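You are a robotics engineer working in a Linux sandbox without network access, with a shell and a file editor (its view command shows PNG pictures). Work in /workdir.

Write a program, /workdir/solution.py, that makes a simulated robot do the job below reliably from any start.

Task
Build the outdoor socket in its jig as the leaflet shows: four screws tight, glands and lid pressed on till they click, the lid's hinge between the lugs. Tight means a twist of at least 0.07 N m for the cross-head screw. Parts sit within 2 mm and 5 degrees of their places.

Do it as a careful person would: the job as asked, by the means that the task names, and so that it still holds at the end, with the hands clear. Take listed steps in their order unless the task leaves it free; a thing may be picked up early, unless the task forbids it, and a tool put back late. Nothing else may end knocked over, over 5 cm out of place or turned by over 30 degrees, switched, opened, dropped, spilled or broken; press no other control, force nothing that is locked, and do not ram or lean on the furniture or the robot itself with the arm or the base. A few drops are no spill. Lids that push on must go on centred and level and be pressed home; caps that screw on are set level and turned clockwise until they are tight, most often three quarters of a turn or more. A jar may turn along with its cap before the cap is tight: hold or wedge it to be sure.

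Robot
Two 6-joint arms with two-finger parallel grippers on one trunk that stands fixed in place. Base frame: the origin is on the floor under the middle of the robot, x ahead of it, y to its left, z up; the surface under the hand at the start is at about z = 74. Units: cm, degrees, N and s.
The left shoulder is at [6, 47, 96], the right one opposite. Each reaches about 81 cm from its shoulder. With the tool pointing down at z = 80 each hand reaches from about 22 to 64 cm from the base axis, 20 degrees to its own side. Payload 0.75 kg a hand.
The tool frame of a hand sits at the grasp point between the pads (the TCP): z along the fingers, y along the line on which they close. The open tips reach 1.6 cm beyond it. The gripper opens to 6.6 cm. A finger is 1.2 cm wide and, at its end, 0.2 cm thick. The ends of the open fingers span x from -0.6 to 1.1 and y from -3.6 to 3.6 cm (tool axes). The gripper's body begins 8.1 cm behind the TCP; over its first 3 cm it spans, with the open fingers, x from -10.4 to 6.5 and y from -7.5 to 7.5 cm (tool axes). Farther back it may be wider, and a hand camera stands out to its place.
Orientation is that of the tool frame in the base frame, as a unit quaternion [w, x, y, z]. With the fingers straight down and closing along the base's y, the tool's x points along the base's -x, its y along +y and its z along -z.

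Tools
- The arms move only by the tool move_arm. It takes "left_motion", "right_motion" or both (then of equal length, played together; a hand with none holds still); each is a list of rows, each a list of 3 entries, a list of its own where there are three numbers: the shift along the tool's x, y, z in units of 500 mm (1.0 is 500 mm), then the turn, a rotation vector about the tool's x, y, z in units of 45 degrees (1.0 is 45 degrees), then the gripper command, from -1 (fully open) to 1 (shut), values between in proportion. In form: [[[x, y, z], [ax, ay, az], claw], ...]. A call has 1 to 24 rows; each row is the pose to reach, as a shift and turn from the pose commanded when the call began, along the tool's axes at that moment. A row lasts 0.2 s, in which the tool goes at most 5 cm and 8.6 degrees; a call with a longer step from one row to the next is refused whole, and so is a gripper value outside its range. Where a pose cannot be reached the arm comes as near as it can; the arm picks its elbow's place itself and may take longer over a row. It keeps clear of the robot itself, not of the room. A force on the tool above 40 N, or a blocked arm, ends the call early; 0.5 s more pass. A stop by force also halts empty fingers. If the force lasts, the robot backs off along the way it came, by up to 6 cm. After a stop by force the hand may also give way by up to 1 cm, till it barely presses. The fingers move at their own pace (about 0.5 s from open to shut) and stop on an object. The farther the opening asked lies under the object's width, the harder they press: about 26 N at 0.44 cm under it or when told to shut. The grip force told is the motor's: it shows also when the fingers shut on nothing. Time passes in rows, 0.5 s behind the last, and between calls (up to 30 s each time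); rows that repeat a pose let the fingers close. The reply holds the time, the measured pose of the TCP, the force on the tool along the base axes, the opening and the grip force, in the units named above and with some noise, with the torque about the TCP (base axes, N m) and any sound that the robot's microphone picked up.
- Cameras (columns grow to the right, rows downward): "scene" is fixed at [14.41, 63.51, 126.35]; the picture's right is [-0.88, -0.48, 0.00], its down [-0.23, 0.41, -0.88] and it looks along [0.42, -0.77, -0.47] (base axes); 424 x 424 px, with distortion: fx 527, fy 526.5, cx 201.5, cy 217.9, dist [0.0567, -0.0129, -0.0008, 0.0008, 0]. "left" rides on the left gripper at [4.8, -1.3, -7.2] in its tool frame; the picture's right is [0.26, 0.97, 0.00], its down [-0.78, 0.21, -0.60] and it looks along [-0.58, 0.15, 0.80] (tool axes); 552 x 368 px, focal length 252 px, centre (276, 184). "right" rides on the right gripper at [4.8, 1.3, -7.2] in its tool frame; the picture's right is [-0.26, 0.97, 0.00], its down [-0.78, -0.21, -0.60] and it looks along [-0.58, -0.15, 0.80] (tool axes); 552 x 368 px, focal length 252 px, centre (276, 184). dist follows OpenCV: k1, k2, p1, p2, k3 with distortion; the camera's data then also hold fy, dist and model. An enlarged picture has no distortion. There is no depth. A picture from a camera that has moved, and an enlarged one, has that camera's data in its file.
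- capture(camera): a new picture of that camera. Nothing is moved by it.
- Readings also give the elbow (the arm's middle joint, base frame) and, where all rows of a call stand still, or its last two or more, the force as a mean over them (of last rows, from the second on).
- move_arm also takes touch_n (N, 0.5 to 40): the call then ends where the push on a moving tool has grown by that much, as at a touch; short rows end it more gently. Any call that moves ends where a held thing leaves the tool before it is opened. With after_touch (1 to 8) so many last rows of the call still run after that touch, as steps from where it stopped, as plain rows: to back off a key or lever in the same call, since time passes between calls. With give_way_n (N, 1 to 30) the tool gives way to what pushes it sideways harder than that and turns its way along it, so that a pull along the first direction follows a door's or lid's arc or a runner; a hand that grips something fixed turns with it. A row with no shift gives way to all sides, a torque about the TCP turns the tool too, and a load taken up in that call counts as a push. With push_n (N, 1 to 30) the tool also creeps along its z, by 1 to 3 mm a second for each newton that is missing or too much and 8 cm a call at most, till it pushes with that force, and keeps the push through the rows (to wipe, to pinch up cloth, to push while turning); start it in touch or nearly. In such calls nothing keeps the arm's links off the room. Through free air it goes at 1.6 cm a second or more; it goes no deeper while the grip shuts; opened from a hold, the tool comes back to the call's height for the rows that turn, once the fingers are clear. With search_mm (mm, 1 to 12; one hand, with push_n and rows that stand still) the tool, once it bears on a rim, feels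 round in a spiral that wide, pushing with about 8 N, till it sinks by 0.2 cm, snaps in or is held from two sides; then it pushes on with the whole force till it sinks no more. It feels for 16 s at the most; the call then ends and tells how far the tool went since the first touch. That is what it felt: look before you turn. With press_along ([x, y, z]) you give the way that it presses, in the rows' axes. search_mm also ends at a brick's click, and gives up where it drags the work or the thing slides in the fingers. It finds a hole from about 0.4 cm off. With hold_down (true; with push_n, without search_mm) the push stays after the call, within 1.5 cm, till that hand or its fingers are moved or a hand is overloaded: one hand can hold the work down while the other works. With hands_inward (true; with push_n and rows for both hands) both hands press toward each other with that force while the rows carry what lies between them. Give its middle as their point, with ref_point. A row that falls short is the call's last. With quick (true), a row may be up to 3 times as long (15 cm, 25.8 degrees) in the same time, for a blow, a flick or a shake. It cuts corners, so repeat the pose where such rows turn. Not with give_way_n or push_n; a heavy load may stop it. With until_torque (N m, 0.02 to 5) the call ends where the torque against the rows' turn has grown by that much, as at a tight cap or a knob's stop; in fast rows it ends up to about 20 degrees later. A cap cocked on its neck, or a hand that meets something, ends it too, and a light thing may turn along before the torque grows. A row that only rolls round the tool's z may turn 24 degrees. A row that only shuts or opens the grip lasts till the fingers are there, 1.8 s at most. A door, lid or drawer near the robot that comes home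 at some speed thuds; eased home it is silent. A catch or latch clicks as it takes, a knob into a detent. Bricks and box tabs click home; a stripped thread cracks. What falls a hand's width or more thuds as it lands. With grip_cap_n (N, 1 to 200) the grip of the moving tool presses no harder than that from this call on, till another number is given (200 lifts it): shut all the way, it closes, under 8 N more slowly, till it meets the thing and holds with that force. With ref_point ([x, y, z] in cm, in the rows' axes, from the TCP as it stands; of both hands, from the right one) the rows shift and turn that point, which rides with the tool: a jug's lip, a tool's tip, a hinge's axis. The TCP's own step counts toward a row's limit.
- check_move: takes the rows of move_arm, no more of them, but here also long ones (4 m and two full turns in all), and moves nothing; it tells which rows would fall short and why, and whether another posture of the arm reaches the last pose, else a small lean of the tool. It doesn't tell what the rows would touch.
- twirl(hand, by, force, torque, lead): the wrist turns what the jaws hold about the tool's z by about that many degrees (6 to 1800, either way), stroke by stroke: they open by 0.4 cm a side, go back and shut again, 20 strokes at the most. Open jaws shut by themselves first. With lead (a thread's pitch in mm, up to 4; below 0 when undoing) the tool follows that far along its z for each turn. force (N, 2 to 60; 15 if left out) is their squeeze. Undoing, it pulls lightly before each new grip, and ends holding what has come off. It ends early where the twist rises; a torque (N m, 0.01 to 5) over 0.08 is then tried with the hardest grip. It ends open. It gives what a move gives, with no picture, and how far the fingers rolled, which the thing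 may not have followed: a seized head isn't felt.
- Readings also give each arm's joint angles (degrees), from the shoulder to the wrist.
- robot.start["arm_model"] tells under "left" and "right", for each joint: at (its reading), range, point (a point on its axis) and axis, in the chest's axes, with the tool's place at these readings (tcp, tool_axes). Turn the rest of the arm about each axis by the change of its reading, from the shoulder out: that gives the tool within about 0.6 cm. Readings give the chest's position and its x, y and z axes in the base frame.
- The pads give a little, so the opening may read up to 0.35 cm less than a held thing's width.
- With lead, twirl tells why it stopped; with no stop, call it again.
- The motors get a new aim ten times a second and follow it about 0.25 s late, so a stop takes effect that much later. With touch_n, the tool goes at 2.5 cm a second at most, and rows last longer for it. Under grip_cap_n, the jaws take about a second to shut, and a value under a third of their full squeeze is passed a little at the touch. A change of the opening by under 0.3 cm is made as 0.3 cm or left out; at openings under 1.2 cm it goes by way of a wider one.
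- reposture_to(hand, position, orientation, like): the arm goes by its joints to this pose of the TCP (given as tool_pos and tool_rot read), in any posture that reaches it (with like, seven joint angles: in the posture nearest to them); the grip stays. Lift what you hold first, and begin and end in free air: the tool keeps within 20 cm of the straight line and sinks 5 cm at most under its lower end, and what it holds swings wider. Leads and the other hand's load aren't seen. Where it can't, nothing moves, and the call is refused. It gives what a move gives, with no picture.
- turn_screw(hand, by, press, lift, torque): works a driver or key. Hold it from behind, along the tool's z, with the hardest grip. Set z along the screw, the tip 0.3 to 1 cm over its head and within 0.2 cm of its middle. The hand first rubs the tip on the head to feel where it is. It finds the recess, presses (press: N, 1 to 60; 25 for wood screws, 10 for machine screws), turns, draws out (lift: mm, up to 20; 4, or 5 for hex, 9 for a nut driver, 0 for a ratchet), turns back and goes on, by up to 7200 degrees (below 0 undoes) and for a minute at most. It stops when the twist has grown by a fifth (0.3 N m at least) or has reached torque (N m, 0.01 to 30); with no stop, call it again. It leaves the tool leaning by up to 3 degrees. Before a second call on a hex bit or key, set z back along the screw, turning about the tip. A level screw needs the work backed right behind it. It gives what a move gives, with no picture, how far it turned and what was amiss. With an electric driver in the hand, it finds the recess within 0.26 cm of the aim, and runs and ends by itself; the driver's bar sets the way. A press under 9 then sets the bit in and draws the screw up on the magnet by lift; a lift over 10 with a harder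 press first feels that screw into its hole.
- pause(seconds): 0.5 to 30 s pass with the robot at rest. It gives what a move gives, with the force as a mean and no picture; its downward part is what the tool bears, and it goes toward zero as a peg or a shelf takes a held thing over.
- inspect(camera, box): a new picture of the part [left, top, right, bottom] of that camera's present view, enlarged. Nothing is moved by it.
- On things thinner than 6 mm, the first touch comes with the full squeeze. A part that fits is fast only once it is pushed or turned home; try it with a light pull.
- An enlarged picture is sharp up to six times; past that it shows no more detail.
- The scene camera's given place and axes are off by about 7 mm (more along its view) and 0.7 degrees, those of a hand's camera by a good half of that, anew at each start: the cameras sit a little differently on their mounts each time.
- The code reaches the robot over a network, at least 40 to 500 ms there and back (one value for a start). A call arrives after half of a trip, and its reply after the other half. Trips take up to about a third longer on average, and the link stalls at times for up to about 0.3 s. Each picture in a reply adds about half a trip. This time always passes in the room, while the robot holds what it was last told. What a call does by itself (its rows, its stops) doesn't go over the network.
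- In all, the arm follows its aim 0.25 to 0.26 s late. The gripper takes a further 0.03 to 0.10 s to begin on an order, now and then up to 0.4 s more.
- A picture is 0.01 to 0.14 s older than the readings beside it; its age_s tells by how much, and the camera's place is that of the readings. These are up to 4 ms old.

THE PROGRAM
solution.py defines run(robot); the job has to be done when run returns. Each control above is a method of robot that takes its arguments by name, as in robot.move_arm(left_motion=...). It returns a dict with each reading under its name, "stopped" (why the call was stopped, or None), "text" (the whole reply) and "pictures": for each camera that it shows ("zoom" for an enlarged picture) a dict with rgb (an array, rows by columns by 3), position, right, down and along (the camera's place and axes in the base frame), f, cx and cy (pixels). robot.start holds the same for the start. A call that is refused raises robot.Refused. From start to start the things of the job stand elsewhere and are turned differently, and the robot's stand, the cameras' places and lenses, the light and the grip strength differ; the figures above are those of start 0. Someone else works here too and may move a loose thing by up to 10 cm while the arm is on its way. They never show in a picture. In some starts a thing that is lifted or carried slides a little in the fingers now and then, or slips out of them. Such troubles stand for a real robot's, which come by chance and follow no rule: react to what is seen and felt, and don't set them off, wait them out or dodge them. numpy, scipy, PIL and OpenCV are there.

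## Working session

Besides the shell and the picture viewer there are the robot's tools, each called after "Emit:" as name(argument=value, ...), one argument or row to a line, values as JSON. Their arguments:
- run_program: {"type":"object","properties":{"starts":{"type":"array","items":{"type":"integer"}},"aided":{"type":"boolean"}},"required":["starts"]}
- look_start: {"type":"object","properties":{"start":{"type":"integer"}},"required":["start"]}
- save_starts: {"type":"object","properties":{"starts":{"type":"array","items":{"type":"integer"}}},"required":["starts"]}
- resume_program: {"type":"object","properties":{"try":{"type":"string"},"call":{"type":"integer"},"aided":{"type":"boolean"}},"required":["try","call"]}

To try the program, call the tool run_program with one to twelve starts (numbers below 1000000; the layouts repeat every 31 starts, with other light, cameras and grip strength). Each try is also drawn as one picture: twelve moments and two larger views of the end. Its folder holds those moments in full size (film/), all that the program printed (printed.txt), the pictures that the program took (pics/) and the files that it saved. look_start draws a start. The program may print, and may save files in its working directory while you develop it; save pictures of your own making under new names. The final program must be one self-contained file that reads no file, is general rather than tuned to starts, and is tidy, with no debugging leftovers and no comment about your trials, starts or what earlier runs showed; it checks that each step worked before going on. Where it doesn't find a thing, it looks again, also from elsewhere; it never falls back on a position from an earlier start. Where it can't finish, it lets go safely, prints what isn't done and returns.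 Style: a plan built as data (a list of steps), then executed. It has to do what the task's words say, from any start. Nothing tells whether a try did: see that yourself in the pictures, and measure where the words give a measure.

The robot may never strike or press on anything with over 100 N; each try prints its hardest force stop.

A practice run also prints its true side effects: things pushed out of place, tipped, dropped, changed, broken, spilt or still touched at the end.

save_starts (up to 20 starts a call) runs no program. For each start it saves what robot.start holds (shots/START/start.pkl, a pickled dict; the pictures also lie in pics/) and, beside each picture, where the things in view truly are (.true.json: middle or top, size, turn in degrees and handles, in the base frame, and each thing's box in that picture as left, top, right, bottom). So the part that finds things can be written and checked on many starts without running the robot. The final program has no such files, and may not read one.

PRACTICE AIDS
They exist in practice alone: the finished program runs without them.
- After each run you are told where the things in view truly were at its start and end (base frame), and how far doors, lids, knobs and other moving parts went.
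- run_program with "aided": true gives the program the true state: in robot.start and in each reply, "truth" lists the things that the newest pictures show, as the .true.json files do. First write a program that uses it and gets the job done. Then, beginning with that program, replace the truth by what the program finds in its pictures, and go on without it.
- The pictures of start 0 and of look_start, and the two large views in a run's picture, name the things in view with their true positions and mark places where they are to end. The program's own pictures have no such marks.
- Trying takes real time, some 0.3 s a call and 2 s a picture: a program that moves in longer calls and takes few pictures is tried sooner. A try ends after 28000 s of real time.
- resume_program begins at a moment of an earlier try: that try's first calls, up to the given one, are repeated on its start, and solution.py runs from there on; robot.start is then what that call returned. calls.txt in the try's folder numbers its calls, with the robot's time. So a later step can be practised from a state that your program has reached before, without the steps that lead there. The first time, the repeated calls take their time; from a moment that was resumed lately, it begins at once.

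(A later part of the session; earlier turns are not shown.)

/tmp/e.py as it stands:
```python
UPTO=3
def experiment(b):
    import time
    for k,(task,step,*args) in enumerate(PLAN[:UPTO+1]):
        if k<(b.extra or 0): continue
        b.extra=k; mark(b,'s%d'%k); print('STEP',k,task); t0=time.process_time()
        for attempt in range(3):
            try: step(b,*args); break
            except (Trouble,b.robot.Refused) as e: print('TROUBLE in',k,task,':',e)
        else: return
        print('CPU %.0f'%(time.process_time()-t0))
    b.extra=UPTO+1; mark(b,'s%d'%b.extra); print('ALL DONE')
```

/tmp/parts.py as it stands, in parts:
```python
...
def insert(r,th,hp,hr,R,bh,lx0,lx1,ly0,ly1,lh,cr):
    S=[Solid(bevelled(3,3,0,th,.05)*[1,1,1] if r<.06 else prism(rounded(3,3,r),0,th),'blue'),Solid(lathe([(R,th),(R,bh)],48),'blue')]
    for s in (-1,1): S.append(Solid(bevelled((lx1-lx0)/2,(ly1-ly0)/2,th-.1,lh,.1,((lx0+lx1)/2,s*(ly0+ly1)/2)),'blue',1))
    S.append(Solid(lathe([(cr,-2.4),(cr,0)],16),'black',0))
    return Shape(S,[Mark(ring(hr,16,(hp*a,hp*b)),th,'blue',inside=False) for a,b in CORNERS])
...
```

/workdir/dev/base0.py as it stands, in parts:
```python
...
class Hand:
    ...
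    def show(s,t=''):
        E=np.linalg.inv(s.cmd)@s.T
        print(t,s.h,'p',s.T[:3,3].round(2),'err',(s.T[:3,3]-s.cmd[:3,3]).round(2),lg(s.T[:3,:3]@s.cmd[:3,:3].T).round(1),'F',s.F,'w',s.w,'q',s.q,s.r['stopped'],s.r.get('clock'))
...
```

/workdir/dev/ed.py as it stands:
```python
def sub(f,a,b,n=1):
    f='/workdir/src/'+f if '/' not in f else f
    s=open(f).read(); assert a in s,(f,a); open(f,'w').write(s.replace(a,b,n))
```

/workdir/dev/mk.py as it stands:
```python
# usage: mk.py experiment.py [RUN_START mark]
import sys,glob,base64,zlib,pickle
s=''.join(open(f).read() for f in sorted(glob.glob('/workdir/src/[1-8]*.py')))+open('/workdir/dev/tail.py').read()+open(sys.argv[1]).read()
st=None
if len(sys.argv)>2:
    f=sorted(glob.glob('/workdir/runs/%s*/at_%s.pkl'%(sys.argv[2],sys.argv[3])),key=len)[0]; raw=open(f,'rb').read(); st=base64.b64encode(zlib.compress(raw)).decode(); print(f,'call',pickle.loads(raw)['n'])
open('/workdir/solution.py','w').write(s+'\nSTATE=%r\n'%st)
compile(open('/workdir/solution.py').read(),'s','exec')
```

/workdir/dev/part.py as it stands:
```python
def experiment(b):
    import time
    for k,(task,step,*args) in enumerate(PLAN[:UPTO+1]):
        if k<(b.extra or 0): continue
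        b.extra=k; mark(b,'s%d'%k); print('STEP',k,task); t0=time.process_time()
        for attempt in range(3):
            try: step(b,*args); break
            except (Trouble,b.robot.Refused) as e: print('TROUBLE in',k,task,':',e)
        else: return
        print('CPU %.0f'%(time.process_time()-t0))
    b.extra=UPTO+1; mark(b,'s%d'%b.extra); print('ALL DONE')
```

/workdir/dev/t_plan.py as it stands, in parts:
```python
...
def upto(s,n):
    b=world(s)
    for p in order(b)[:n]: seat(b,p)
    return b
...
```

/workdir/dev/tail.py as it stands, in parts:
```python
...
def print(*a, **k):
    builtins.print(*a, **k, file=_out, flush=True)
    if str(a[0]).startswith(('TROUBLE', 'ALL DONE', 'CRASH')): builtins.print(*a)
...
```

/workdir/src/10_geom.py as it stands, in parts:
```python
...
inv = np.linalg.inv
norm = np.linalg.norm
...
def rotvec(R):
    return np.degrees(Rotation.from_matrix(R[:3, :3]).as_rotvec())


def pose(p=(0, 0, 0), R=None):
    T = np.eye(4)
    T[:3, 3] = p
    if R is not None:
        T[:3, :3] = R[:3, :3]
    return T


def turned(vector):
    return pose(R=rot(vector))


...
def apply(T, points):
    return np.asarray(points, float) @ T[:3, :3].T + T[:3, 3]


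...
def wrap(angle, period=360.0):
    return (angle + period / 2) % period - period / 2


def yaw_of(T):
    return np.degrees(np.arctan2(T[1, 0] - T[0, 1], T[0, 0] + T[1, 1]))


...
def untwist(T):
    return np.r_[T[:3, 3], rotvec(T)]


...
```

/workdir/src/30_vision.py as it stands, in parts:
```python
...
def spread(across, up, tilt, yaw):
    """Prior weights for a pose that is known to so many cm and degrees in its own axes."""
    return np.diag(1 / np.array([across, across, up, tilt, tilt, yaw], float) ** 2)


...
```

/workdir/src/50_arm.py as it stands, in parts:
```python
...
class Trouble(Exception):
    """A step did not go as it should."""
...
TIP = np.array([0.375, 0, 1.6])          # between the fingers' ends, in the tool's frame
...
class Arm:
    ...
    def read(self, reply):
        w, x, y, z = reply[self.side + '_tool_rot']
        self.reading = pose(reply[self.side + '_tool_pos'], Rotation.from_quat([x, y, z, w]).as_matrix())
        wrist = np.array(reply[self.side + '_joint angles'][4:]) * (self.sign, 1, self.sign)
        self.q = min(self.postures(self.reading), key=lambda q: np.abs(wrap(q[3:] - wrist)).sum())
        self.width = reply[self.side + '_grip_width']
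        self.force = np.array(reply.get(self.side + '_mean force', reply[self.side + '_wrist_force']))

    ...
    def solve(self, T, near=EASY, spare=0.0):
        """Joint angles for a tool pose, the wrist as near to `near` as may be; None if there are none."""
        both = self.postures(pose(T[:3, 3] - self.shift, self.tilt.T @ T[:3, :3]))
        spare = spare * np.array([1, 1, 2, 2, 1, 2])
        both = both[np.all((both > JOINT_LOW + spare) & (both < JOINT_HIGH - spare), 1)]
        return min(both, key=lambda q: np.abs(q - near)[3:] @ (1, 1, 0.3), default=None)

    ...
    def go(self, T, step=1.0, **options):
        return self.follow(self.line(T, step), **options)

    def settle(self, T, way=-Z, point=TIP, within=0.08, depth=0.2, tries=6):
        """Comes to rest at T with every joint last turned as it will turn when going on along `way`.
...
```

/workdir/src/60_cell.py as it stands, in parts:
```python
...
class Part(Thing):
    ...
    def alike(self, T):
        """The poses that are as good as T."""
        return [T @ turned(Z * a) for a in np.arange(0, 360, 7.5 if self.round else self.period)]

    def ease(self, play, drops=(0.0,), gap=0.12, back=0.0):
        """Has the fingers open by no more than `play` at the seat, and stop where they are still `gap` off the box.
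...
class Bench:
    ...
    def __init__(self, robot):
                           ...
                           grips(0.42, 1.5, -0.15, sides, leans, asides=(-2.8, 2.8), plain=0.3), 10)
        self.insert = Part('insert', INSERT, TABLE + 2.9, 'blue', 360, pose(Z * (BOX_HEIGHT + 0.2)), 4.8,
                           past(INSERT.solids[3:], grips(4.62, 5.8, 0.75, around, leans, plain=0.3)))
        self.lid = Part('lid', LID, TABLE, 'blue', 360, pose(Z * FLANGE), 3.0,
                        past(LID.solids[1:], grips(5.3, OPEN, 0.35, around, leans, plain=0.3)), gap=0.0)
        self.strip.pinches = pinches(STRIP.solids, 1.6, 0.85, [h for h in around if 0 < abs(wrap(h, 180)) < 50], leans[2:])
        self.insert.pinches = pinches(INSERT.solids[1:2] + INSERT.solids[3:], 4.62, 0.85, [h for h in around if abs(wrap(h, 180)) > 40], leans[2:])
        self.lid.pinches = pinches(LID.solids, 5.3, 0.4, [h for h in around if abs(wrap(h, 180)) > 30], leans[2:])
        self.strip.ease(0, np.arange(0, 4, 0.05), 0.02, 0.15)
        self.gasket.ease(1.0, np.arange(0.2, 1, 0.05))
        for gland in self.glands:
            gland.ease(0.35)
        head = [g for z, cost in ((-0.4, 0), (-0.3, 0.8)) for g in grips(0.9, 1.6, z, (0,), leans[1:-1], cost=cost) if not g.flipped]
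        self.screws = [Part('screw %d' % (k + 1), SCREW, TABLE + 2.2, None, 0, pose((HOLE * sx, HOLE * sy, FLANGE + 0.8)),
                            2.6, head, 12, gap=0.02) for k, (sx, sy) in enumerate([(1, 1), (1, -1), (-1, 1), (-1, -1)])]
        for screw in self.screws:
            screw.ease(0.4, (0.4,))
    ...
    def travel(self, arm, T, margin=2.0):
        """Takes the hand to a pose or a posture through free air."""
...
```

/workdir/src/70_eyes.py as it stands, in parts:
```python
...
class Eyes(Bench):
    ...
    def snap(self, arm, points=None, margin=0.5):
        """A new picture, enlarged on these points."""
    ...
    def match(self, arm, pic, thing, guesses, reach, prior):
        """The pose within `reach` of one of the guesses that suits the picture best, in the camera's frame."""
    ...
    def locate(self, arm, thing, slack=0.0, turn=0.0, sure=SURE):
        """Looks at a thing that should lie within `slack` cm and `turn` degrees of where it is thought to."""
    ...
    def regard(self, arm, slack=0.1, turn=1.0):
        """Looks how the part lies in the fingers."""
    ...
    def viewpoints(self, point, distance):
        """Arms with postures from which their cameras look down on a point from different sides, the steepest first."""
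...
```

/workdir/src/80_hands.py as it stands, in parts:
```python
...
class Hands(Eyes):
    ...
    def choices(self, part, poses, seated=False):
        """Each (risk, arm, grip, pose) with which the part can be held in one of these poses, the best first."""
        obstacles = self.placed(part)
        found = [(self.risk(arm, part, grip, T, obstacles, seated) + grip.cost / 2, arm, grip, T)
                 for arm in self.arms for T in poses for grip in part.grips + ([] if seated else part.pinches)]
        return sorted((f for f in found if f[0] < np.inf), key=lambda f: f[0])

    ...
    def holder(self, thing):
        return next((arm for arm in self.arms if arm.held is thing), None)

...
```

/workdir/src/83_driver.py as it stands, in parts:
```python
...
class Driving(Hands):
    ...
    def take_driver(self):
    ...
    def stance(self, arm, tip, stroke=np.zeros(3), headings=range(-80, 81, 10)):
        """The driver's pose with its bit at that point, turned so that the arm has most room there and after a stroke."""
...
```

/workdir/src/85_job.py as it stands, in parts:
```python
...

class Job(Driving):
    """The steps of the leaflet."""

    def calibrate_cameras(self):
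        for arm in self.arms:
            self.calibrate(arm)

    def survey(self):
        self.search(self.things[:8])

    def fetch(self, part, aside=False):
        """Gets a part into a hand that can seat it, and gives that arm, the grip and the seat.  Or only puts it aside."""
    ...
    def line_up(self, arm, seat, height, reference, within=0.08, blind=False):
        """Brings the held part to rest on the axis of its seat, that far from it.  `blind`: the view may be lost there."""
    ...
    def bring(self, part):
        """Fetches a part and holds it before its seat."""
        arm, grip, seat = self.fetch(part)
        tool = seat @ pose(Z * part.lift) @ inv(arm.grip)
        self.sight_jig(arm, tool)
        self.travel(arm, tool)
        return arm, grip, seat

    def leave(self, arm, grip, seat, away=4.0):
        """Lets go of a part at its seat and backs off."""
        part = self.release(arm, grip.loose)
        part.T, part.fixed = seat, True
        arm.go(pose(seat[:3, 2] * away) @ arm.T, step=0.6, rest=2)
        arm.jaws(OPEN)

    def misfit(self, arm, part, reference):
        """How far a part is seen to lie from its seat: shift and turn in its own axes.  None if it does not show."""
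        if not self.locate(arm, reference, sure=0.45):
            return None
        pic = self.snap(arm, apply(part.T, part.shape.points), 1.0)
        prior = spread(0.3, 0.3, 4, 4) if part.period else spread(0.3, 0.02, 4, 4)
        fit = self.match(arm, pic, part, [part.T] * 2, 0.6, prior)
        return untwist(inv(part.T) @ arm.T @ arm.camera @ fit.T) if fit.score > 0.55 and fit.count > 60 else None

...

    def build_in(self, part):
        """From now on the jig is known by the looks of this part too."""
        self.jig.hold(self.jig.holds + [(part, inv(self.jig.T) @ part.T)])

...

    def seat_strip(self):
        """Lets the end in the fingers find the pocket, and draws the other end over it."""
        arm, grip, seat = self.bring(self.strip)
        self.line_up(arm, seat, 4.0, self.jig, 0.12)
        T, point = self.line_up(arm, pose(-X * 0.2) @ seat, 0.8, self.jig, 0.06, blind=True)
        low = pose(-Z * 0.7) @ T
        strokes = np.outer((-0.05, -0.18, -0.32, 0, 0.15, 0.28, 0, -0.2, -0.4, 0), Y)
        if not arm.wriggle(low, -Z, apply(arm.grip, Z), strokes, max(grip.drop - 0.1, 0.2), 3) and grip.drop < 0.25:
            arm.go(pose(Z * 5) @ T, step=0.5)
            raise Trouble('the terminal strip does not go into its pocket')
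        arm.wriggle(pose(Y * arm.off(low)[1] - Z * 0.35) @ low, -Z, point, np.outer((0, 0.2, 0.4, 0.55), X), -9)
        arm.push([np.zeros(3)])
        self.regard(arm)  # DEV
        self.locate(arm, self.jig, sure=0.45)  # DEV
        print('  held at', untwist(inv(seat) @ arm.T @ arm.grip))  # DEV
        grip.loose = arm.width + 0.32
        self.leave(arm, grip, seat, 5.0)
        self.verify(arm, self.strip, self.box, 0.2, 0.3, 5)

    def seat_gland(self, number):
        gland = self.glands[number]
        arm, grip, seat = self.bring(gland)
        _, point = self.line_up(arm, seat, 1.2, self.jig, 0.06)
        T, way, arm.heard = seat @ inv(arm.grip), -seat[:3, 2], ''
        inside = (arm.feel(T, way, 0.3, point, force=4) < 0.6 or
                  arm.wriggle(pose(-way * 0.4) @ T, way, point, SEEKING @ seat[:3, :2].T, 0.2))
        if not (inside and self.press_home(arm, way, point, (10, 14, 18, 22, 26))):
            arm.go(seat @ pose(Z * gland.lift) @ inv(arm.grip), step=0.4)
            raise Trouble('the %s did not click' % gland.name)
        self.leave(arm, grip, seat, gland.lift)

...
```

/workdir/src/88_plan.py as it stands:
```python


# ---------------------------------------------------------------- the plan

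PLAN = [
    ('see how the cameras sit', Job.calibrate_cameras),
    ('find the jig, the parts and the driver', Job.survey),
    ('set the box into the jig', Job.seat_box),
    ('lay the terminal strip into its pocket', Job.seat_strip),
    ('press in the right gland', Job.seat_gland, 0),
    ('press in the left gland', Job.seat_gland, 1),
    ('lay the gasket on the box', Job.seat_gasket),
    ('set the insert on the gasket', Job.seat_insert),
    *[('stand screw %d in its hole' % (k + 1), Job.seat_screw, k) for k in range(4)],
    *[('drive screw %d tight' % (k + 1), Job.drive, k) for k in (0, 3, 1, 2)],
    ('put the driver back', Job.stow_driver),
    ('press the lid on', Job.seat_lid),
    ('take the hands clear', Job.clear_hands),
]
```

```bash
cd /workdir; for s in 2 12 13; do echo == $s; grep -A400 'STEP 3' runs/055_start$s/dev.txt | grep -E 'wriggle|held at|misfit|TROUBLE|plan|pick|STOP|jaws' | cut -c1-150 | tail -n +2 | awk '/wriggle/{n++; if(n>40) next} {print}' | head -62; done; for s in 5 6 7; do echo == $s; grep -A400 'STEP 3' runs/055_start$s/dev.txt | grep -E 'wriggle|held at|misfit' | tail -8; done
```

```text
== 2
[114] jaws (2.8, 2.8)
[125] jaws (0, 1.5)
[127] pick (True, 1.5, array([-0.08, -0.02,  0.  , -0.57,  0.39, -0.45]))
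   wriggle [-0.   -0.05 -0.  ] [0. 0. 0.] [0.19 0.21 0.43] [ 2.9  3.7 -0.6]
   wriggle [-0.   -0.05 -0.  ] [-0.19 -0.25  0.  ] [-0.01 -0.02  0.42] [4.2 4.6 0.2]
   wriggle [-0.   -0.18 -0.  ] [-0.09 -0.12  0.  ] [ 0.03 -0.04  0.3 ] [1.8 3.2 3.2]
   wriggle [-0.   -0.18 -0.  ] [-0.12 -0.26  0.  ] [-0.05 -0.11  0.29] [4.9 7.  1.9]
   wriggle [-0.   -0.18 -0.  ] [-0.08 -0.33  0.  ] [ 0.05 -0.38  0.39] [-3.4 -3.1  0.5]
   wriggle [-0.   -0.32 -0.  ] [-0.06 -0.07  0.  ] [ 0.2  -0.26  0.4 ] [-3.5 -4.2  0.8]
   wriggle [-0.   -0.32 -0.  ] [-0.26 -0.13  0.  ] [ 0.02 -0.28  0.38] [ 5.   4.3 -0.1]
   wriggle [0. 0. 0.] [-0.13 -0.07  0.  ] [-0.    0.09  0.39] [-3.4 -4.2  0.8]
   wriggle [0. 0. 0.] [-0.13 -0.16  0.  ] [0.02 0.14 0.38] [3.8 4.1 0.1]
   wriggle [0. 0. 0.] [-0.15 -0.3   0.  ] [-0.03 -0.03  0.31] [ 4.1  4.6 -0.2]
   wriggle [0.   0.15 0.  ] [-0.08 -0.15  0.  ] [-0.    0.17  0.4 ] [-3.7 -4.   0.4]
   wriggle [0.   0.28 0.  ] [-0.04 -0.07  0.  ] [0.25 0.47 0.6 ] [-3.2 -3.5  0.7]
   wriggle [0.   0.28 0.  ] [-0.29 -0.27  0.  ] [-0.01  0.29  0.37] [ 3.6  3.4 -0.1]
   wriggle [0. 0. 0.] [-0.14 -0.13  0.  ] [-0.12  0.12  0.38] [-0.6 -0.2  4.4]
   wriggle [0. 0. 0.] [-0.02 -0.26  0.  ] [ 0.21 -0.19  0.41] [ 0.3  0.5 -0.3]
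   wriggle [0. 0. 0.] [-0.23 -0.07  0.  ] [ 0.32 -0.06  0.34] [2.3 1.6 6.3]
   wriggle [-0.  -0.2 -0. ] [-0.24 -0.01  0.  ] [-0.12 -0.32  0.38] [2.5 2.3 0.4]
   wriggle [-0.  -0.2 -0. ] [-0.13  0.12  0.  ] [0.11 0.11 0.38] [-3.9 -4.3  0.5]
   wriggle [-0.  -0.2 -0. ] [-0.24 -0.13  0.  ] [-0.08 -0.13  0.29] [ 4.7  5.3 -0.5]
   wriggle [-0.  -0.4 -0. ] [-0.08 -0.1   0.  ] [-0.03 -0.12  0.38] [-3.2 -2.6  0.2]
   wriggle [-0.  -0.4 -0. ] [-0.05 -0.35  0.  ] [ 0.06 -0.32  0.34] [4. 5. 0.]
   wriggle [-0.  -0.4 -0. ] [-0.11 -0.43  0.  ] [ 0.01 -0.37  0.42] [ 5.5  7.7 -1.2]
   wriggle [0. 0. 0.] [-0.06 -0.21  0.  ] [ 0.02 -0.07  0.3 ] [-3.9 -4.3  0.6]
TROUBLE in 3 lay the terminal strip into its pocket : the terminal strip does not go into its pocket
   wriggle [-0.   -0.05 -0.  ] [0. 0. 0.] [0.08 0.08 0.31] [0.5 0.6 4.5]
   wriggle [-0.   -0.05 -0.  ] [-0.08 -0.13  0.  ] [ 0.   -0.04  0.32] [4.5 5.  0.9]
   wriggle [-0.   -0.18 -0.  ] [-0.04 -0.07  0.  ] [-0.   -0.12  0.31] [-3.8 -3.6  1.1]
   wriggle [-0.   -0.32 -0.  ] [-0.02 -0.03  0.  ] [-0.07 -0.33  0.4 ] [-0.6 -0.3  0.4]
   wriggle [0. 0. 0.] [-0.01 -0.02  0.  ] [ 0.06 -0.04  0.3 ] [-3.6 -4.2  1.4]
   wriggle [0.   0.15 0.  ] [-0.   -0.01  0.  ] [0.06 0.14 0.29] [-2.4 -3.4  1.1]
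   wriggle [0.   0.28 0.  ] [-0. -0.  0.] [0.06 0.15 0.29] [-4.1 -5.   1.6]
   wriggle [0.   0.28 0.  ] [-0.06  0.13  0.  ] [0.06 0.15 0.29] [-4.4 -6.3  2.3]
   wriggle [0.   0.28 0.  ] [-0.12  0.26  0.  ] [0.3  0.17 0.26] [-2.7 -5.6  2.2]
   wriggle [0. 0. 0.] [-0.18  0.19  0.  ] [ 0.11  0.05 -0.08] [ 7.4  5.2 -1.9]
   wriggle [0. 0. 0.] [0. 0. 0.] [ 0.15 -0.02  0.19] [-2.  -2.6  0.6]
   wriggle [0.2 0.  0. ] [0. 0. 0.] [0.18 0.04 0.19] [-4.4 -3.9  0.9]
   wriggle [0.4 0.  0. ] [0. 0. 0.] [0.33 0.06 0.2 ] [-4.6 -4.3  0.5]
   wriggle [0.55 0.   0.  ] [0. 0. 0.] [0.37 0.08 0.24] [-6.7 -4.4  1.2]
  held at [-0.13 -0.12  0.12 -0.09 -1.24  0.11]
[229] jaws (1.82, 1.78)
[231] jaws (6.6, 6.59)
  misfit terminal strip [-0.04 -0.07 -0.02 -0.25 -0.12 -0.17]
== 12
[84] jaws (4.6, 4.6)
[102] jaws (0, 3.31)
[104] pick (True, 3.31, array([ 0.01, -0.06, -0.06,  0.22, -0.15,  0.19]))
[118] jaws (4.6, 4.6)
[120] plan ('terminal strip', (False,), 'right', 15, array([ 1.2 , -0.  ,  1.17]), 'F', array([50.85, -5.23]), 0, array([ 0.26, -0.  , -0.97]), True)
[121] jaws (2.8, 2.79)
[138] jaws (0, 1.5)
[140] pick (True, 1.5, array([ 0.11,  0.08, -0.21,  1.42,  6.03,  1.67]))
   wriggle [-0.   -0.05 -0.  ] [0. 0. 0.] [ 0.29 -0.1   0.35] [ 0.1 -0.6  4.7]
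   wriggle [-0.   -0.05 -0.  ] [-0.25  0.05  0.  ] [ 0.27 -0.13  0.36] [6.2 4.8 1. ]
   wriggle [-0.   -0.05 -0.  ] [-0.5   0.13  0.  ] [ 0.26 -0.16  0.42] [7.2 4.8 0.5]
   wriggle [-0.   -0.18 -0.  ] [-0.38  0.12  0.  ] [ 0.21 -0.26  0.43] [4.3 0.5 3.1]
   wriggle [-0.   -0.18 -0.  ] [-0.58  0.2   0.  ] [ 0.21 -0.26  0.45] [9.5 5.2 0.2]
   wriggle [-0.   -0.18 -0.  ] [-0.79  0.28  0.  ] [ 0.21 -0.33  0.51] [11.1  6.9  0. ]
   wriggle [-0.   -0.32 -0.  ] [-0.4   0.21  0.  ] [ 0.19 -0.33  0.51] [ 0.2 -3.   2.5]
   wriggle [-0.   -0.32 -0.  ] [-0.59  0.22  0.  ] [ 0.18 -0.29  0.53] [8.2 4.8 0.3]
   wriggle [-0.   -0.32 -0.  ] [-0.78  0.19  0.  ] [ 0.19 -0.33  0.55] [9.2 5.7 5.6]
   wriggle [0. 0. 0.] [-0.4  0.1  0. ] [ 0.2  -0.26  0.46] [-0.2 -4.1  3.5]
   wriggle [0. 0. 0.] [-0.6   0.35  0.  ] [ 0.25 -0.27  0.45] [ 1.4 -2.7  5.3]
   wriggle [0. 0. 0.] [-0.8  0.6  0. ] [ 0.24 -0.28  0.46] [-0.2 -5.7  3. ]
   wriggle [0.   0.15 0.  ] [-0.4  0.4  0. ] [ 0.24 -0.18  0.39] [-1.  -4.3  2.8]
   wriggle [0.   0.15 0.  ] [-0.64  0.65  0.  ] [0.27 0.01 0.39] [-0.4 -5.1  2.7]
   wriggle [0.   0.15 0.  ] [-0.8   0.79  0.  ] [0.31 0.01 0.35] [ 4.1 -2.   3.1]
   wriggle [0.   0.28 0.  ] [-0.4  0.4  0. ] [0.27 0.04 0.35] [-2.2 -5.5  2.8]
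   wriggle [0.   0.28 0.  ] [-0.65  0.64  0.  ] [0.3  0.05 0.35] [ 1.8 -2.8  5.6]
   wriggle [0.   0.28 0.  ] [-0.8  0.8  0. ] [0.32 0.06 0.35] [ 1.5 -4.1  6.3]
   wriggle [0. 0. 0.] [-0.4  0.4  0. ] [0.28 0.08 0.35] [6.6 4.1 0.9]
   wriggle [0. 0. 0.] [-0.65  0.32  0.  ] [0.24 0.03 0.44] [10.2  6.  -0.2]
   wriggle [0. 0. 0.] [-0.8   0.29  0.  ] [ 0.17 -0.05  0.56] [9.4 4.7 1. ]
   wriggle [-0.  -0.2 -0. ] [-0.4   0.17  0.  ] [ 0.14 -0.12  0.53] [4.8 1.7 4.6]
   wriggle [-0.  -0.2 -0. ] [-0.54  0.09  0.  ] [ 0.12 -0.13  0.55] [9.8 6.3 0.8]
   wriggle [-0.  -0.2 -0. ] [-0.66  0.02  0.  ] [ 0.16 -0.18  0.63] [10.2  6.2  0.3]
   wriggle [-0.  -0.4 -0. ] [-0.4  0.   0. ] [ 0.14 -0.28  0.61] [5.4 3.  4.2]
   wriggle [-0.  -0.4 -0. ] [-0.54 -0.11  0.  ] [ 0.06 -0.39  0.69] [9.  6.2 1.1]
   wriggle [0. 0. 0.] [-0.27 -0.06  0.  ] [ 0.18 -0.26  0.5 ] [-1.4 -4.7  4. ]
   wriggle [0. 0. 0.] [-0.46  0.19  0.  ] [ 0.23 -0.23  0.48] [ 3.1 -1.2  4.5]
   wriggle [0. 0. 0.] [-0.68  0.42  0.  ] [ 0.23 -0.23  0.46] [ 3.8 -1.5  5.3]
TROUBLE in 3 lay the terminal strip into its pocket : the terminal strip does not go into its pocket
   wriggle [-0.   -0.05 -0.  ] [0. 0. 0.] [0.01 0.11 0.35] [-1.6 -1.4  2.7]
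   wriggle [-0.   -0.05 -0.  ] [-0.01 -0.16  0.  ] [0.02 0.1  0.34] [3.4 4.6 1.3]
   wriggle [-0.   -0.05 -0.  ] [-0.03 -0.31  0.  ] [-0.   -0.17  0.36] [3.4 4.2 0.4]
   wriggle [-0.   -0.18 -0.  ] [-0.01 -0.1   0.  ] [ 0.04 -0.23  0.35] [-3.8 -4.1  0.6]
   wriggle [-0.   -0.32 -0.  ] [-0.01 -0.05  0.  ] [ 0.06 -0.21  0.34] [3.6 4.1 0.5]
   wriggle [-0.   -0.32 -0.  ] [-0.07 -0.16  0.  ] [ 0.02 -0.28  0.33] [4.2 5.  0. ]
   wriggle [0. 0. 0.] [-0.04 -0.08  0.  ] [0.   0.06 0.34] [-3.4 -4.8  1. ]
   wriggle [0.   0.15 0.  ] [-0.02 -0.04  0.  ] [0.03 0.09 0.34] [-3.2 -3.9  2.6]
   wriggle [0.   0.28 0.  ] [-0.01 -0.02  0.  ] [-0.01  0.35  0.36] [-3.5 -4.8  1.4]
   wriggle [0. 0. 0.] [-0.   -0.01  0.  ] [0.01 0.13 0.35] [4.9 5.6 0.3]
   wriggle [0. 0. 0.] [-0.02 -0.14  0.  ] [0.03 0.12 0.35] [4.3 4.8 3.9]
TROUBLE in 3 lay the terminal strip into its pocket : the terminal strip does not go into its pocket
  held at [ 0.12  0.11  0.26  0.32  1.1  -0.02]
[307] jaws (1.82, 1.81)
TROUBLE in 3 lay the terminal strip into its pocket : the right arm cannot go straight to where it should
== 13
[105] jaws (4.6, 4.6)
[113] jaws (0, 3.28)
[115] pick (True, 3.28, array([-0.  ,  0.1 ,  0.01,  0.12,  0.21, -0.06]))
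[130] jaws (4.6, 4.58)
[132] plan ('terminal strip', (False,), 'right', 15, array([ 1.2 , -0.  ,  1.17]), 'F', array([50.67, -4.98]), 0, array([ 0.26, -0.  , -0.97]), True)
[133] jaws (2.8, 2.81)
[144] jaws (0, 1.48)
[146] pick (True, 1.48, array([-0.03, -0.  ,  0.06, -0.18, -2.05,  0.21]))
   wriggle [-0.   -0.05 -0.  ] [0. 0. 0.] [0.07 0.15 0.42] [-1.1 -0.5  2.9]
   wriggle [-0.   -0.05 -0.  ] [-0.07 -0.2   0.  ] [0.09 0.03 0.4 ] [3.6 5.1 0.8]
   wriggle [-0.   -0.05 -0.  ] [-0.16 -0.27  0.  ] [-0.01 -0.21  0.39] [2.5 3.7 0.7]
   wriggle [-0.   -0.18 -0.  ] [-0.07 -0.06  0.  ] [ 0.04 -0.1   0.39] [-4.1 -4.3  1.2]
   wriggle [-0.   -0.18 -0.  ] [-0.11 -0.13  0.  ] [-0.   -0.11  0.38] [3.3 4.7 1. ]
   wriggle [-0.   -0.32 -0.  ] [-0.06 -0.07  0.  ] [ 0.02 -0.11  0.38] [-2.5 -0.6  2.7]
   wriggle [-0.   -0.32 -0.  ] [-0.07 -0.28  0.  ] [ 0.02 -0.17  0.4 ] [ 2.8  4.7 -0.3]
   wriggle [-0.   -0.32 -0.  ] [-0.09 -0.43  0.  ] [-0.11 -0.19  0.41] [5.  7.6 1.3]
   wriggle [0. 0. 0.] [ 0.01 -0.28  0.  ] [ 0.24 -0.23  0.38] [-4.1 -3.5  1.4]
   wriggle [0. 0. 0.] [-0.23 -0.05  0.  ] [ 0.26 -0.21  0.37] [ 0.9 -0.4  5.6]
   wriggle [0. 0. 0.] [-0.48  0.17  0.  ] [ 0.22 -0.22  0.38] [2.1 0.2 5.4]
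   wriggle [0.   0.15 0.  ] [-0.35  0.19  0.  ] [-0.03  0.27  0.39] [-3.3 -4.4  1.5]
   wriggle [0.   0.15 0.  ] [-0.32  0.07  0.  ] [-0.05  0.28  0.38] [4.3 3.1 1.1]
   wriggle [0.   0.15 0.  ] [-0.27 -0.06  0.  ] [-0.08  0.23  0.37] [1.4 1.7 4. ]
   wriggle [0.   0.28 0.  ] [-0.1  -0.07  0.  ] [0.01 0.33 0.41] [-5.1 -5.9  2.7]
   wriggle [0. 0. 0.] [-0.05 -0.04  0.  ] [0.14 0.18 0.39] [3.5 4.8 0.6]
   wriggle [0. 0. 0.] [-0.19 -0.22  0.  ] [ 0.07 -0.11  0.23] [ 4.5  4.6 -0.6]
   wriggle [0. 0. 0.] [-0.26 -0.11  0.  ] [ 0.06 -0.11  0.27] [-1.3 -2.9  0.4]
   wriggle [-0.  -0.2 -0. ] [-0.16  0.    0.  ] [ 0.05 -0.09  0.16] [2.2 2.4 1.8]
   wriggle [0. 0. 0.] [0. 0. 0.] [0.13 0.05 0.34] [-3.6 -4.2  0.4]
   wriggle [0.2 0.  0. ] [0. 0. 0.] [0.34 0.23 0.36] [-4.8 -3.8  1.2]
   wriggle [0.4 0.  0. ] [0. 0. 0.] [0.33 0.23 0.35] [-4.7 -3.9  1. ]
   wriggle [0.55 0.   0.  ] [0. 0. 0.] [0.35 0.22 0.34] [-7.  -4.6  3.6]
  held at [0.12 0.09 0.17 0.04 1.05 0.19]
[200] jaws (1.8, 1.55)
[203] jaws (6.6, 1.67)
  misfit terminal strip None
TROUBLE in 3 lay the terminal strip into its pocket : the terminal strip does not show in its place
[215] plan None
[215] plan None
[215] plan None
[215] plan None
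TROUBLE in 3 lay the terminal strip into its pocket : there is no way to bring the terminal strip to its place
[215] plan None
[215] plan None
[215] plan None
[215] plan None
TROUBLE in 3 lay the terminal strip into its pocket : there is no way to bring the terminal strip to its place
== 5
   wriggle [-0.   -0.05 -0.  ] [0. 0. 0.] [ 0.07 -0.03  0.32] [-2.  -2.3  4.1]
   wriggle [-0.   -0.18 -0.  ] [0. 0. 0.] [ 0.11 -0.01  0.18] [2.4 2.1 3.4]
   wriggle [0. 0. 0.] [0. 0. 0.] [0.11 0.08 0.58] [-3.2 -3.8  2.9]
   wriggle [0.2 0.  0. ] [0. 0. 0.] [0.29 0.09 0.33] [-2.9 -2.5  0.8]
   wriggle [0.4 0.  0. ] [0. 0. 0.] [0.38 0.08 0.24] [-4.7 -4.3  1.3]
   wriggle [0.55 0.   0.  ] [0. 0. 0.] [0.38 0.07 0.22] [-2.  -0.3  3.2]
  held at [-0.17 -0.11  0.58 -0.19 -2.81 -0.49]
  misfit terminal strip [-0.03 -0.03 -0.04 -0.5  -0.25 -0.18]
== 6
   wriggle [-0.  -0.2 -0. ] [-0.05 -0.    0.  ] [ 0.22 -0.05  0.4 ] [-0.5 -0.1  0.5]
   wriggle [-0.  -0.2 -0. ] [-0.27 -0.15  0.  ] [ 0.09 -0.14  0.15] [ 9.2  8.9 -4.1]
   wriggle [0. 0. 0.] [0. 0. 0.] [0.13 0.15 0.63] [-4.1 -4.3  2.7]
   wriggle [0.2 0.  0. ] [0. 0. 0.] [0.25 0.02 0.34] [-4.4 -3.9  0.9]
   wriggle [0.4 0.  0. ] [0. 0. 0.] [0.39 0.11 0.24] [-5.9 -4.6  1.2]
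   wriggle [0.55 0.   0.  ] [0. 0. 0.] [0.39 0.13 0.24] [-6.6 -5.1  1.8]
  held at [-0.14 -0.02  0.48  0.13 -1.97 -0.01]
  misfit terminal strip [ 0.   -0.02  0.02 -0.13  0.73  0.28]
== 7
   wriggle [-0.  -0.2 -0. ] [-0.05 -0.01  0.  ] [-0.14 -0.05  0.29] [3.7 5.3 1.4]
   wriggle [-0.  -0.2 -0. ] [ 0.09 -0.16  0.  ] [-0.11 -0.12  0.13] [0.1 2.4 6.2]
   wriggle [0. 0. 0.] [0. 0. 0.] [0.03 0.05 0.46] [-2.9 -3.1  2.3]
   wriggle [0.2 0.  0. ] [0. 0. 0.] [0.28 0.14 0.42] [-4.1 -3.2  4. ]
   wriggle [0.4 0.  0. ] [0. 0. 0.] [0.26 0.1  0.41] [-7.4 -7.1  4.4]
   wriggle [0.55 0.   0.  ] [0. 0. 0.] [0.28 0.08 0.39] [-7.8 -6.4  7.5]
  held at [-0.   -0.08  0.65  0.31 -4.57 -0.01]
  misfit terminal strip [-0.02 -0.03 -0.02 -0.74 -0.43  0.42]
```

```bash
cd /workdir; export OMP_NUM_THREADS=1 OPENBLAS_NUM_THREADS=1; python3 - <<'E'
import sys,re; sys.path.insert(0,'dev')
from ed import sub
s=open('src/85_job.py').read()
a=s.index("    def seat_strip(self):"); b=s.index("    def seat_gland(self")
s=s[:a]+'''    def lay_strip(self):
        """Lets the strip go over its pocket: lower down the fingers have no room to open."""
        arm, grip, seat = self.bring(self.strip)
        self.line_up(arm, seat, 4.0, self.jig, 0.12)
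        self.line_up(arm, seat, grip.drop, self.jig, 0.04, blind=True)
        self.leave(arm, grip, seat, 5.0)
        self.sits(arm, self.strip, self.box, 0.25, 0.2, 4)

    def nudge_strip(self):
        """If the strip has caught on the rim of its pocket, pushes it with the driver's bit till it drops in."""
        def tool(tip, z):
            return pose(apply(seat, np.r_[np.clip(tip[:2], -2.25, 2.25), z]), upright) @ inv(arm.grip)

        strip = self.strip
        if strip.fixed:
            return
        seat = self.jig.T @ strip.seat
        arm = self.holder(self.driver) or self.take_driver()
        upright = self.stance(arm, seat[:3, 3])
        self.travel(arm, tool(X, 7.5))
        for k in range(16):
            self.regard(arm)
            strip.T = seat @ turned(Z * (wrap(yaw_of(strip.T), 180) - yaw_of(strip.T))) @ inv(seat) @ strip.T if False else strip.T
            if self.sits(arm, strip, self.jig, 0.25, 0.2, 4, seat):
                break
            now = inv(seat) @ strip.T
            spot, out = max(SHOVES, key=lambda s: (apply(now, s[0]) - s[0]) @ (s[1] * (1, 1.6, 0) + 0.5 * Z))
            over = max((apply(now, spot) - spot) @ out, 0)
            touch = apply(now, spot + Z) + 0.28 * out
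            start, end = touch + 0.3 * out, touch - (over + 0.06 + 0.01 * k) * out
            print('  shove', spot, 'over %.2f' % over, start.round(2), end.round(2))  # DEV
            tip = arm.grip[:3, 3]
            arm.go(tool(start, 3.2), rest=2)
            arm.settle(tool(start, 2.3), point=tip, within=0.1)
            arm.go(tool(start, 0.75), step=0.3, rest=2)
            print('   down', arm.off(tool(start, 0.75), tip).round(2), arm.force)  # DEV
            arm.go(tool(end, 0.75), step=0.08, rest=2)
            print('   end', arm.off(tool(end, 0.75), tip).round(2), arm.force)  # DEV
            arm.go(tool(start, 0.9), step=0.2)
            arm.go(tool(start, 3.2), step=0.5, rest=2)
        arm.go(tool(X, 3.2))
        arm.go(tool(X, 7.5), rest=2)
        if not strip.fixed:
            raise Trouble('the terminal strip does not drop into its pocket')

'''+s[b:]
s=s.replace("            strip.T = seat @ turned(Z * (wrap(yaw_of(strip.T), 180) - yaw_of(strip.T))) @ inv(seat) @ strip.T if False else strip.T\n","")
s=s.replace("        seat = self.jig.T @ strip.seat\n        arm = self.holder","        seat = min(strip.alike(self.jig.T @ strip.seat), key=lambda T: norm(rotvec(inv(T) @ strip.T)))\n        arm = self.holder")
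a=s.index("    def misfit(self"); b=s.index("    def build_in(self")
s=s[:a]+'''    def spot(self, arm, part, reference):
        """Where a part is seen to lie that should be in its seat or near it.  None if it does not show."""
        if not self.locate(arm, reference, sure=0.45):
            return None
        pic = self.snap(arm, apply(part.T, part.shape.points), 1.0)
        prior = spread(0.3, 0.3, 6, 4) if part.period else spread(0.3, 0.02, 4, 4)
        fit = self.match(arm, pic, part, [part.T] * 2, 0.6, prior)
        return arm.T @ arm.camera @ fit.T if fit.score > 0.55 and fit.count > 60 else None

    def sits(self, arm, part, reference, across=0.2, up=0.25, tilt=3.0, seat=None):
        """Looks whether a part lies in its seat, and notes where it is."""
        seat, seen = part.T if seat is None else seat, self.spot(arm, part, reference)
        for arm, q in self.viewpoints(part.middle, 18) if seen is None else ():
            self.travel(arm, q)
            seen = self.spot(arm, part, self.jig)
            if seen is not None:
                break
        if seen is None:
            raise Trouble('the %s does not show in its place' % part.name)
        off = untwist(inv(seat) @ seen)
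        print('  misfit', part.name, off)  # DEV
        part.fixed = norm(off[:2]) < across and abs(off[2]) < up and norm(off[3:]) < tilt
        part.T = seat if part.fixed else seen
        return part.fixed

    def verify(self, arm, part, *limits):
        if not self.sits(arm, part, self.jig, *limits):
            raise Trouble('the %s does not sit right' % part.name)

'''+s[b:]
s=re.sub(r"self\.verify\(arm, (self\.\w+|screw), self\.jig",r"self.verify(arm, \1",s)
s=s.replace("\n\n\nclass Job","\n# Places along the foot of the terminal strip where it may be pushed, each with the direction that it faces.\nSHOVES = [(s * np.array(p), s * out) for s in (-1, 1)\n          for p, out in (((1.7, 0, 0), X), ((-1.1, 0.8, 0), Y), ((0, 0.8, 0), Y), ((1.1, 0.8, 0), Y))]\n\n\nclass Job")
open('src/85_job.py','w').write(s)
sub('src/88_plan.py',"""    ('lay the terminal strip into its pocket', Job.seat_strip),
""","""    ('lay the terminal strip into the box', Job.lay_strip),
    ('get the terminal strip into its pocket', Job.nudge_strip),
""")
sub('src/60_cell.py',"self.strip.ease(0, np.arange(0, 4, 0.05), 0.02, 0.15)","self.strip.ease(0.45, np.arange(0.65, 4, 0.05), 0.1)")
E
grep -n 'verify\|sits' src/85_job.py; cat > /tmp/t.py <<'E'
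import sys; sys.path.insert(0,'/workdir/dev')
from t_plan import *
for s in (0,25,3,9):
    b=upto(s,1); p=b.strip
    print('layout',s)
    for r,arm,g,T in b.choices(p,[b.jig.T@p.seat],True)[:8]:
        print('  %.2f'%r,arm.side,g.lean,'F' if g.flipped else 'n',apply(g.T,TIP),'drop %.2f'%g.drop, arm.solve(T@pose(Z*g.drop)@g.T).round(0), arm.solve(T@pose(Z*6.5)@g.T).round(0))
E
python3 /tmp/t.py
```

```text
118:    def sits(self, arm, part, reference, across=0.2, up=0.25, tilt=3.0, seat=None):
134:    def verify(self, arm, part, *limits):
135:        if not self.sits(arm, part, self.jig, *limits):
170:        self.verify(arm, self.box)
179:        self.sits(arm, self.strip, self.box, 0.25, 0.2, 4)
195:            if self.sits(arm, strip, self.jig, 0.25, 0.2, 4, seat):
234:        self.verify(arm, self.gasket)
243:        self.verify(arm, self.insert)
257:        self.verify(arm, screw, 0.25, 0.3, 20)
323:        self.verify(arm, self.lid, 0.25, 0.4, 9)
layout 0
  5.67 right 12 n [0.   0.   1.17] drop 0.65 [ 46. -18.  32.  -9.  69.  49.] [ 46. -22.  28.  -9.  76.  48.]
  6.03 right 12 n [0.7  0.   1.17] drop 0.65 [ 46. -17.  28.  -9.  70.  48.] [ 46. -20.  23.  -9.  78.  47.]
  6.45 right 8 F [0.7  0.   1.17] drop 0.65 [  45.  -14.   24.   -6.   75. -134.] [  45.  -17.   18.   -6.   84. -134.]
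  6.55 right 8 n [0.   0.   1.17] drop 0.65 [ 45. -14.  23.  -6.  75.  46.] [ 45. -17.  17.  -6.  84.  45.]
  6.68 right 12 F [0.7  0.   1.17] drop 0.75 [  46.  -18.   32.   -9.   68. -131.] [  46.  -22.   28.   -9.   76. -132.]
  6.72 right 15 n [0.7  0.   1.17] drop 0.75 [ 46. -19.  34. -12.  66.  50.] [ 46. -23.  30. -11.  73.  49.]
  6.82 right 12 F [1.   0.   1.17] drop 0.75 [  46.  -18.   30.   -9.   69. -131.] [  46.  -21.   26.   -9.   77. -133.]
  6.84 right 15 n [1.   0.   1.17] drop 0.75 [ 46. -18.  32. -12.  66.  50.] [ 46. -22.  28. -11.  74.  48.]
layout 25
  12.44 right 25 n [1.3  0.   1.28] drop 1.05 [ 45. -13.  23. -20.  63.  51.] [ 45. -16.  19. -19.  70.  49.]
  13.71 right 27 n [1.3  0.   1.28] drop 1.15 [ 46. -15.  27. -22.  60.  54.] [ 46. -19.  24. -21.  66.  51.]
  14.81 right 22 F [1.   0.   1.17] drop 1.20 [  45.  -13.   23.  -17.   65. -130.] [  45.  -16.   18.  -16.   72. -132.]
  15.24 right 22 F [1.2  0.   1.17] drop 1.20 [  45.  -12.   21.  -17.   66. -130.] [  45.  -15.   17.  -16.   73. -133.]
  15.42 right 25 F [1.3  0.   1.28] drop 1.25 [  46.  -15.   27.  -20.   61. -127.] [  46.  -19.   24.  -19.   68. -130.]
  16.91 right 29 n [0.7  0.   1.17] drop 1.35 [ 46. -18.  34. -25.  56.  57.] [ 46. -22.  31. -24.  62.  54.]
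  17.07 right 29 n [1.   0.   1.17] drop 1.35 [ 46. -17.  32. -25.  57.  57.] [ 46. -21.  30. -23.  62.  54.]
  17.21 right 29 n [1.2  0.   1.17] drop 1.35 [ 46. -17.  31. -25.  57.  56.] [ 46. -21.  29. -23.  63.  53.]
layout 3
  5.82 right 12 n [0.   0.   1.17] drop 0.65 [ 39. -17.  30.  -8.  68.  42.] [ 39. -21.  25.  -8.  76.  41.]
  6.35 right 12 n [0.7  0.   1.17] drop 0.65 [ 39. -15.  26.  -8.  70.  41.] [ 39. -18.  20.  -8.  79.  40.]
  6.83 right 12 F [0.7  0.   1.17] drop 0.75 [  39.  -17.   30.   -8.   68. -138.] [  39.  -21.   26.   -8.   76. -139.]
  6.83 right 15 n [0.7  0.   1.17] drop 0.75 [ 40. -18.  32. -10.  65.  43.] [ 40. -22.  28. -10.  72.  42.]
  6.98 right 15 n [1.   0.   1.17] drop 0.75 [ 39. -18.  30. -10.  66.  43.] [ 39. -21.  26. -10.  73.  41.]
  7.01 right 12 F [1.   0.   1.17] drop 0.75 [  39.  -17.   28.   -8.   69. -139.] [  39.  -20.   24.   -8.   77. -140.]
  7.15 right 12 F [1.2  0.   1.17] drop 0.75 [  39.  -16.   27.   -8.   70. -139.] [  39.  -19.   22.   -8.   78. -140.]
  7.84 right 12 F [1.3  0.   1.17] drop 0.80 [  39.  -16.   26.   -8.   70. -139.] [  39.  -19.   22.   -8.   78. -140.]
layout 9
  4.29 right 0 F [0.   0.   1.17] drop 0.65 [  36.  -29.   52.    0.   67. -144.] [  36.  -33.   49.    0.   75. -144.]
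  4.29 right 0 F [0.   0.   1.17] drop 0.65 [ 36. -27.  49.   0.  68.  36.] [ 36. -32.  46.   0.  76.  36.]
  4.44 right 0 n [0.   0.   1.17] drop 0.65 [ 36. -27.  49.   0.  68.  36.] [ 36. -32.  46.   0.  76.  36.]
  4.44 right 0 n [0.   0.   1.17] drop 0.65 [  36.  -29.   52.    0.   67. -144.] [  36.  -33.   49.    0.   75. -144.]
  4.51 right 8 n [0.   0.   1.17] drop 0.65 [ 37. -32.  59.  -6.  57.  40.] [ 37. -37.  57.  -5.  65.  39.]
  4.54 right 8 F [0.7  0.   1.17] drop 0.65 [  37.  -32.   59.   -6.   57. -140.] [  37.  -37.   57.   -5.   64. -140.]
  4.82 right 12 n [0.   0.   1.17] drop 0.65 [ 38. -34.  63.  -9.  52.  44.] [ 38. -40.  61.  -9.  59.  42.]
  4.82 right 8 n [0.   0.   1.17] drop 0.65 [  34.  -23.   40.    5.   80. -147.] [  34.  -27.   36.    4.   87. -146.]
```

```bash
cd /workdir; export OMP_NUM_THREADS=1 OPENBLAS_NUM_THREADS=1; (echo UPTO=4; cat dev/part.py) > /tmp/e.py; python3 dev/mk.py /tmp/e.py; cat > dev/g.sh <<'E'
#!/bin/bash
# usage: g.sh RUN STEP PATTERN [N]
for d in /workdir/runs/$1*; do echo "== $(basename $d)"; sed -n "/^STEP $2 /,\$p" $d/dev.txt | grep -E "$3" | cut -c1-170 | head -${4:-40}; done
E
chmod +x dev/g.sh
```

```text
(no output)
```

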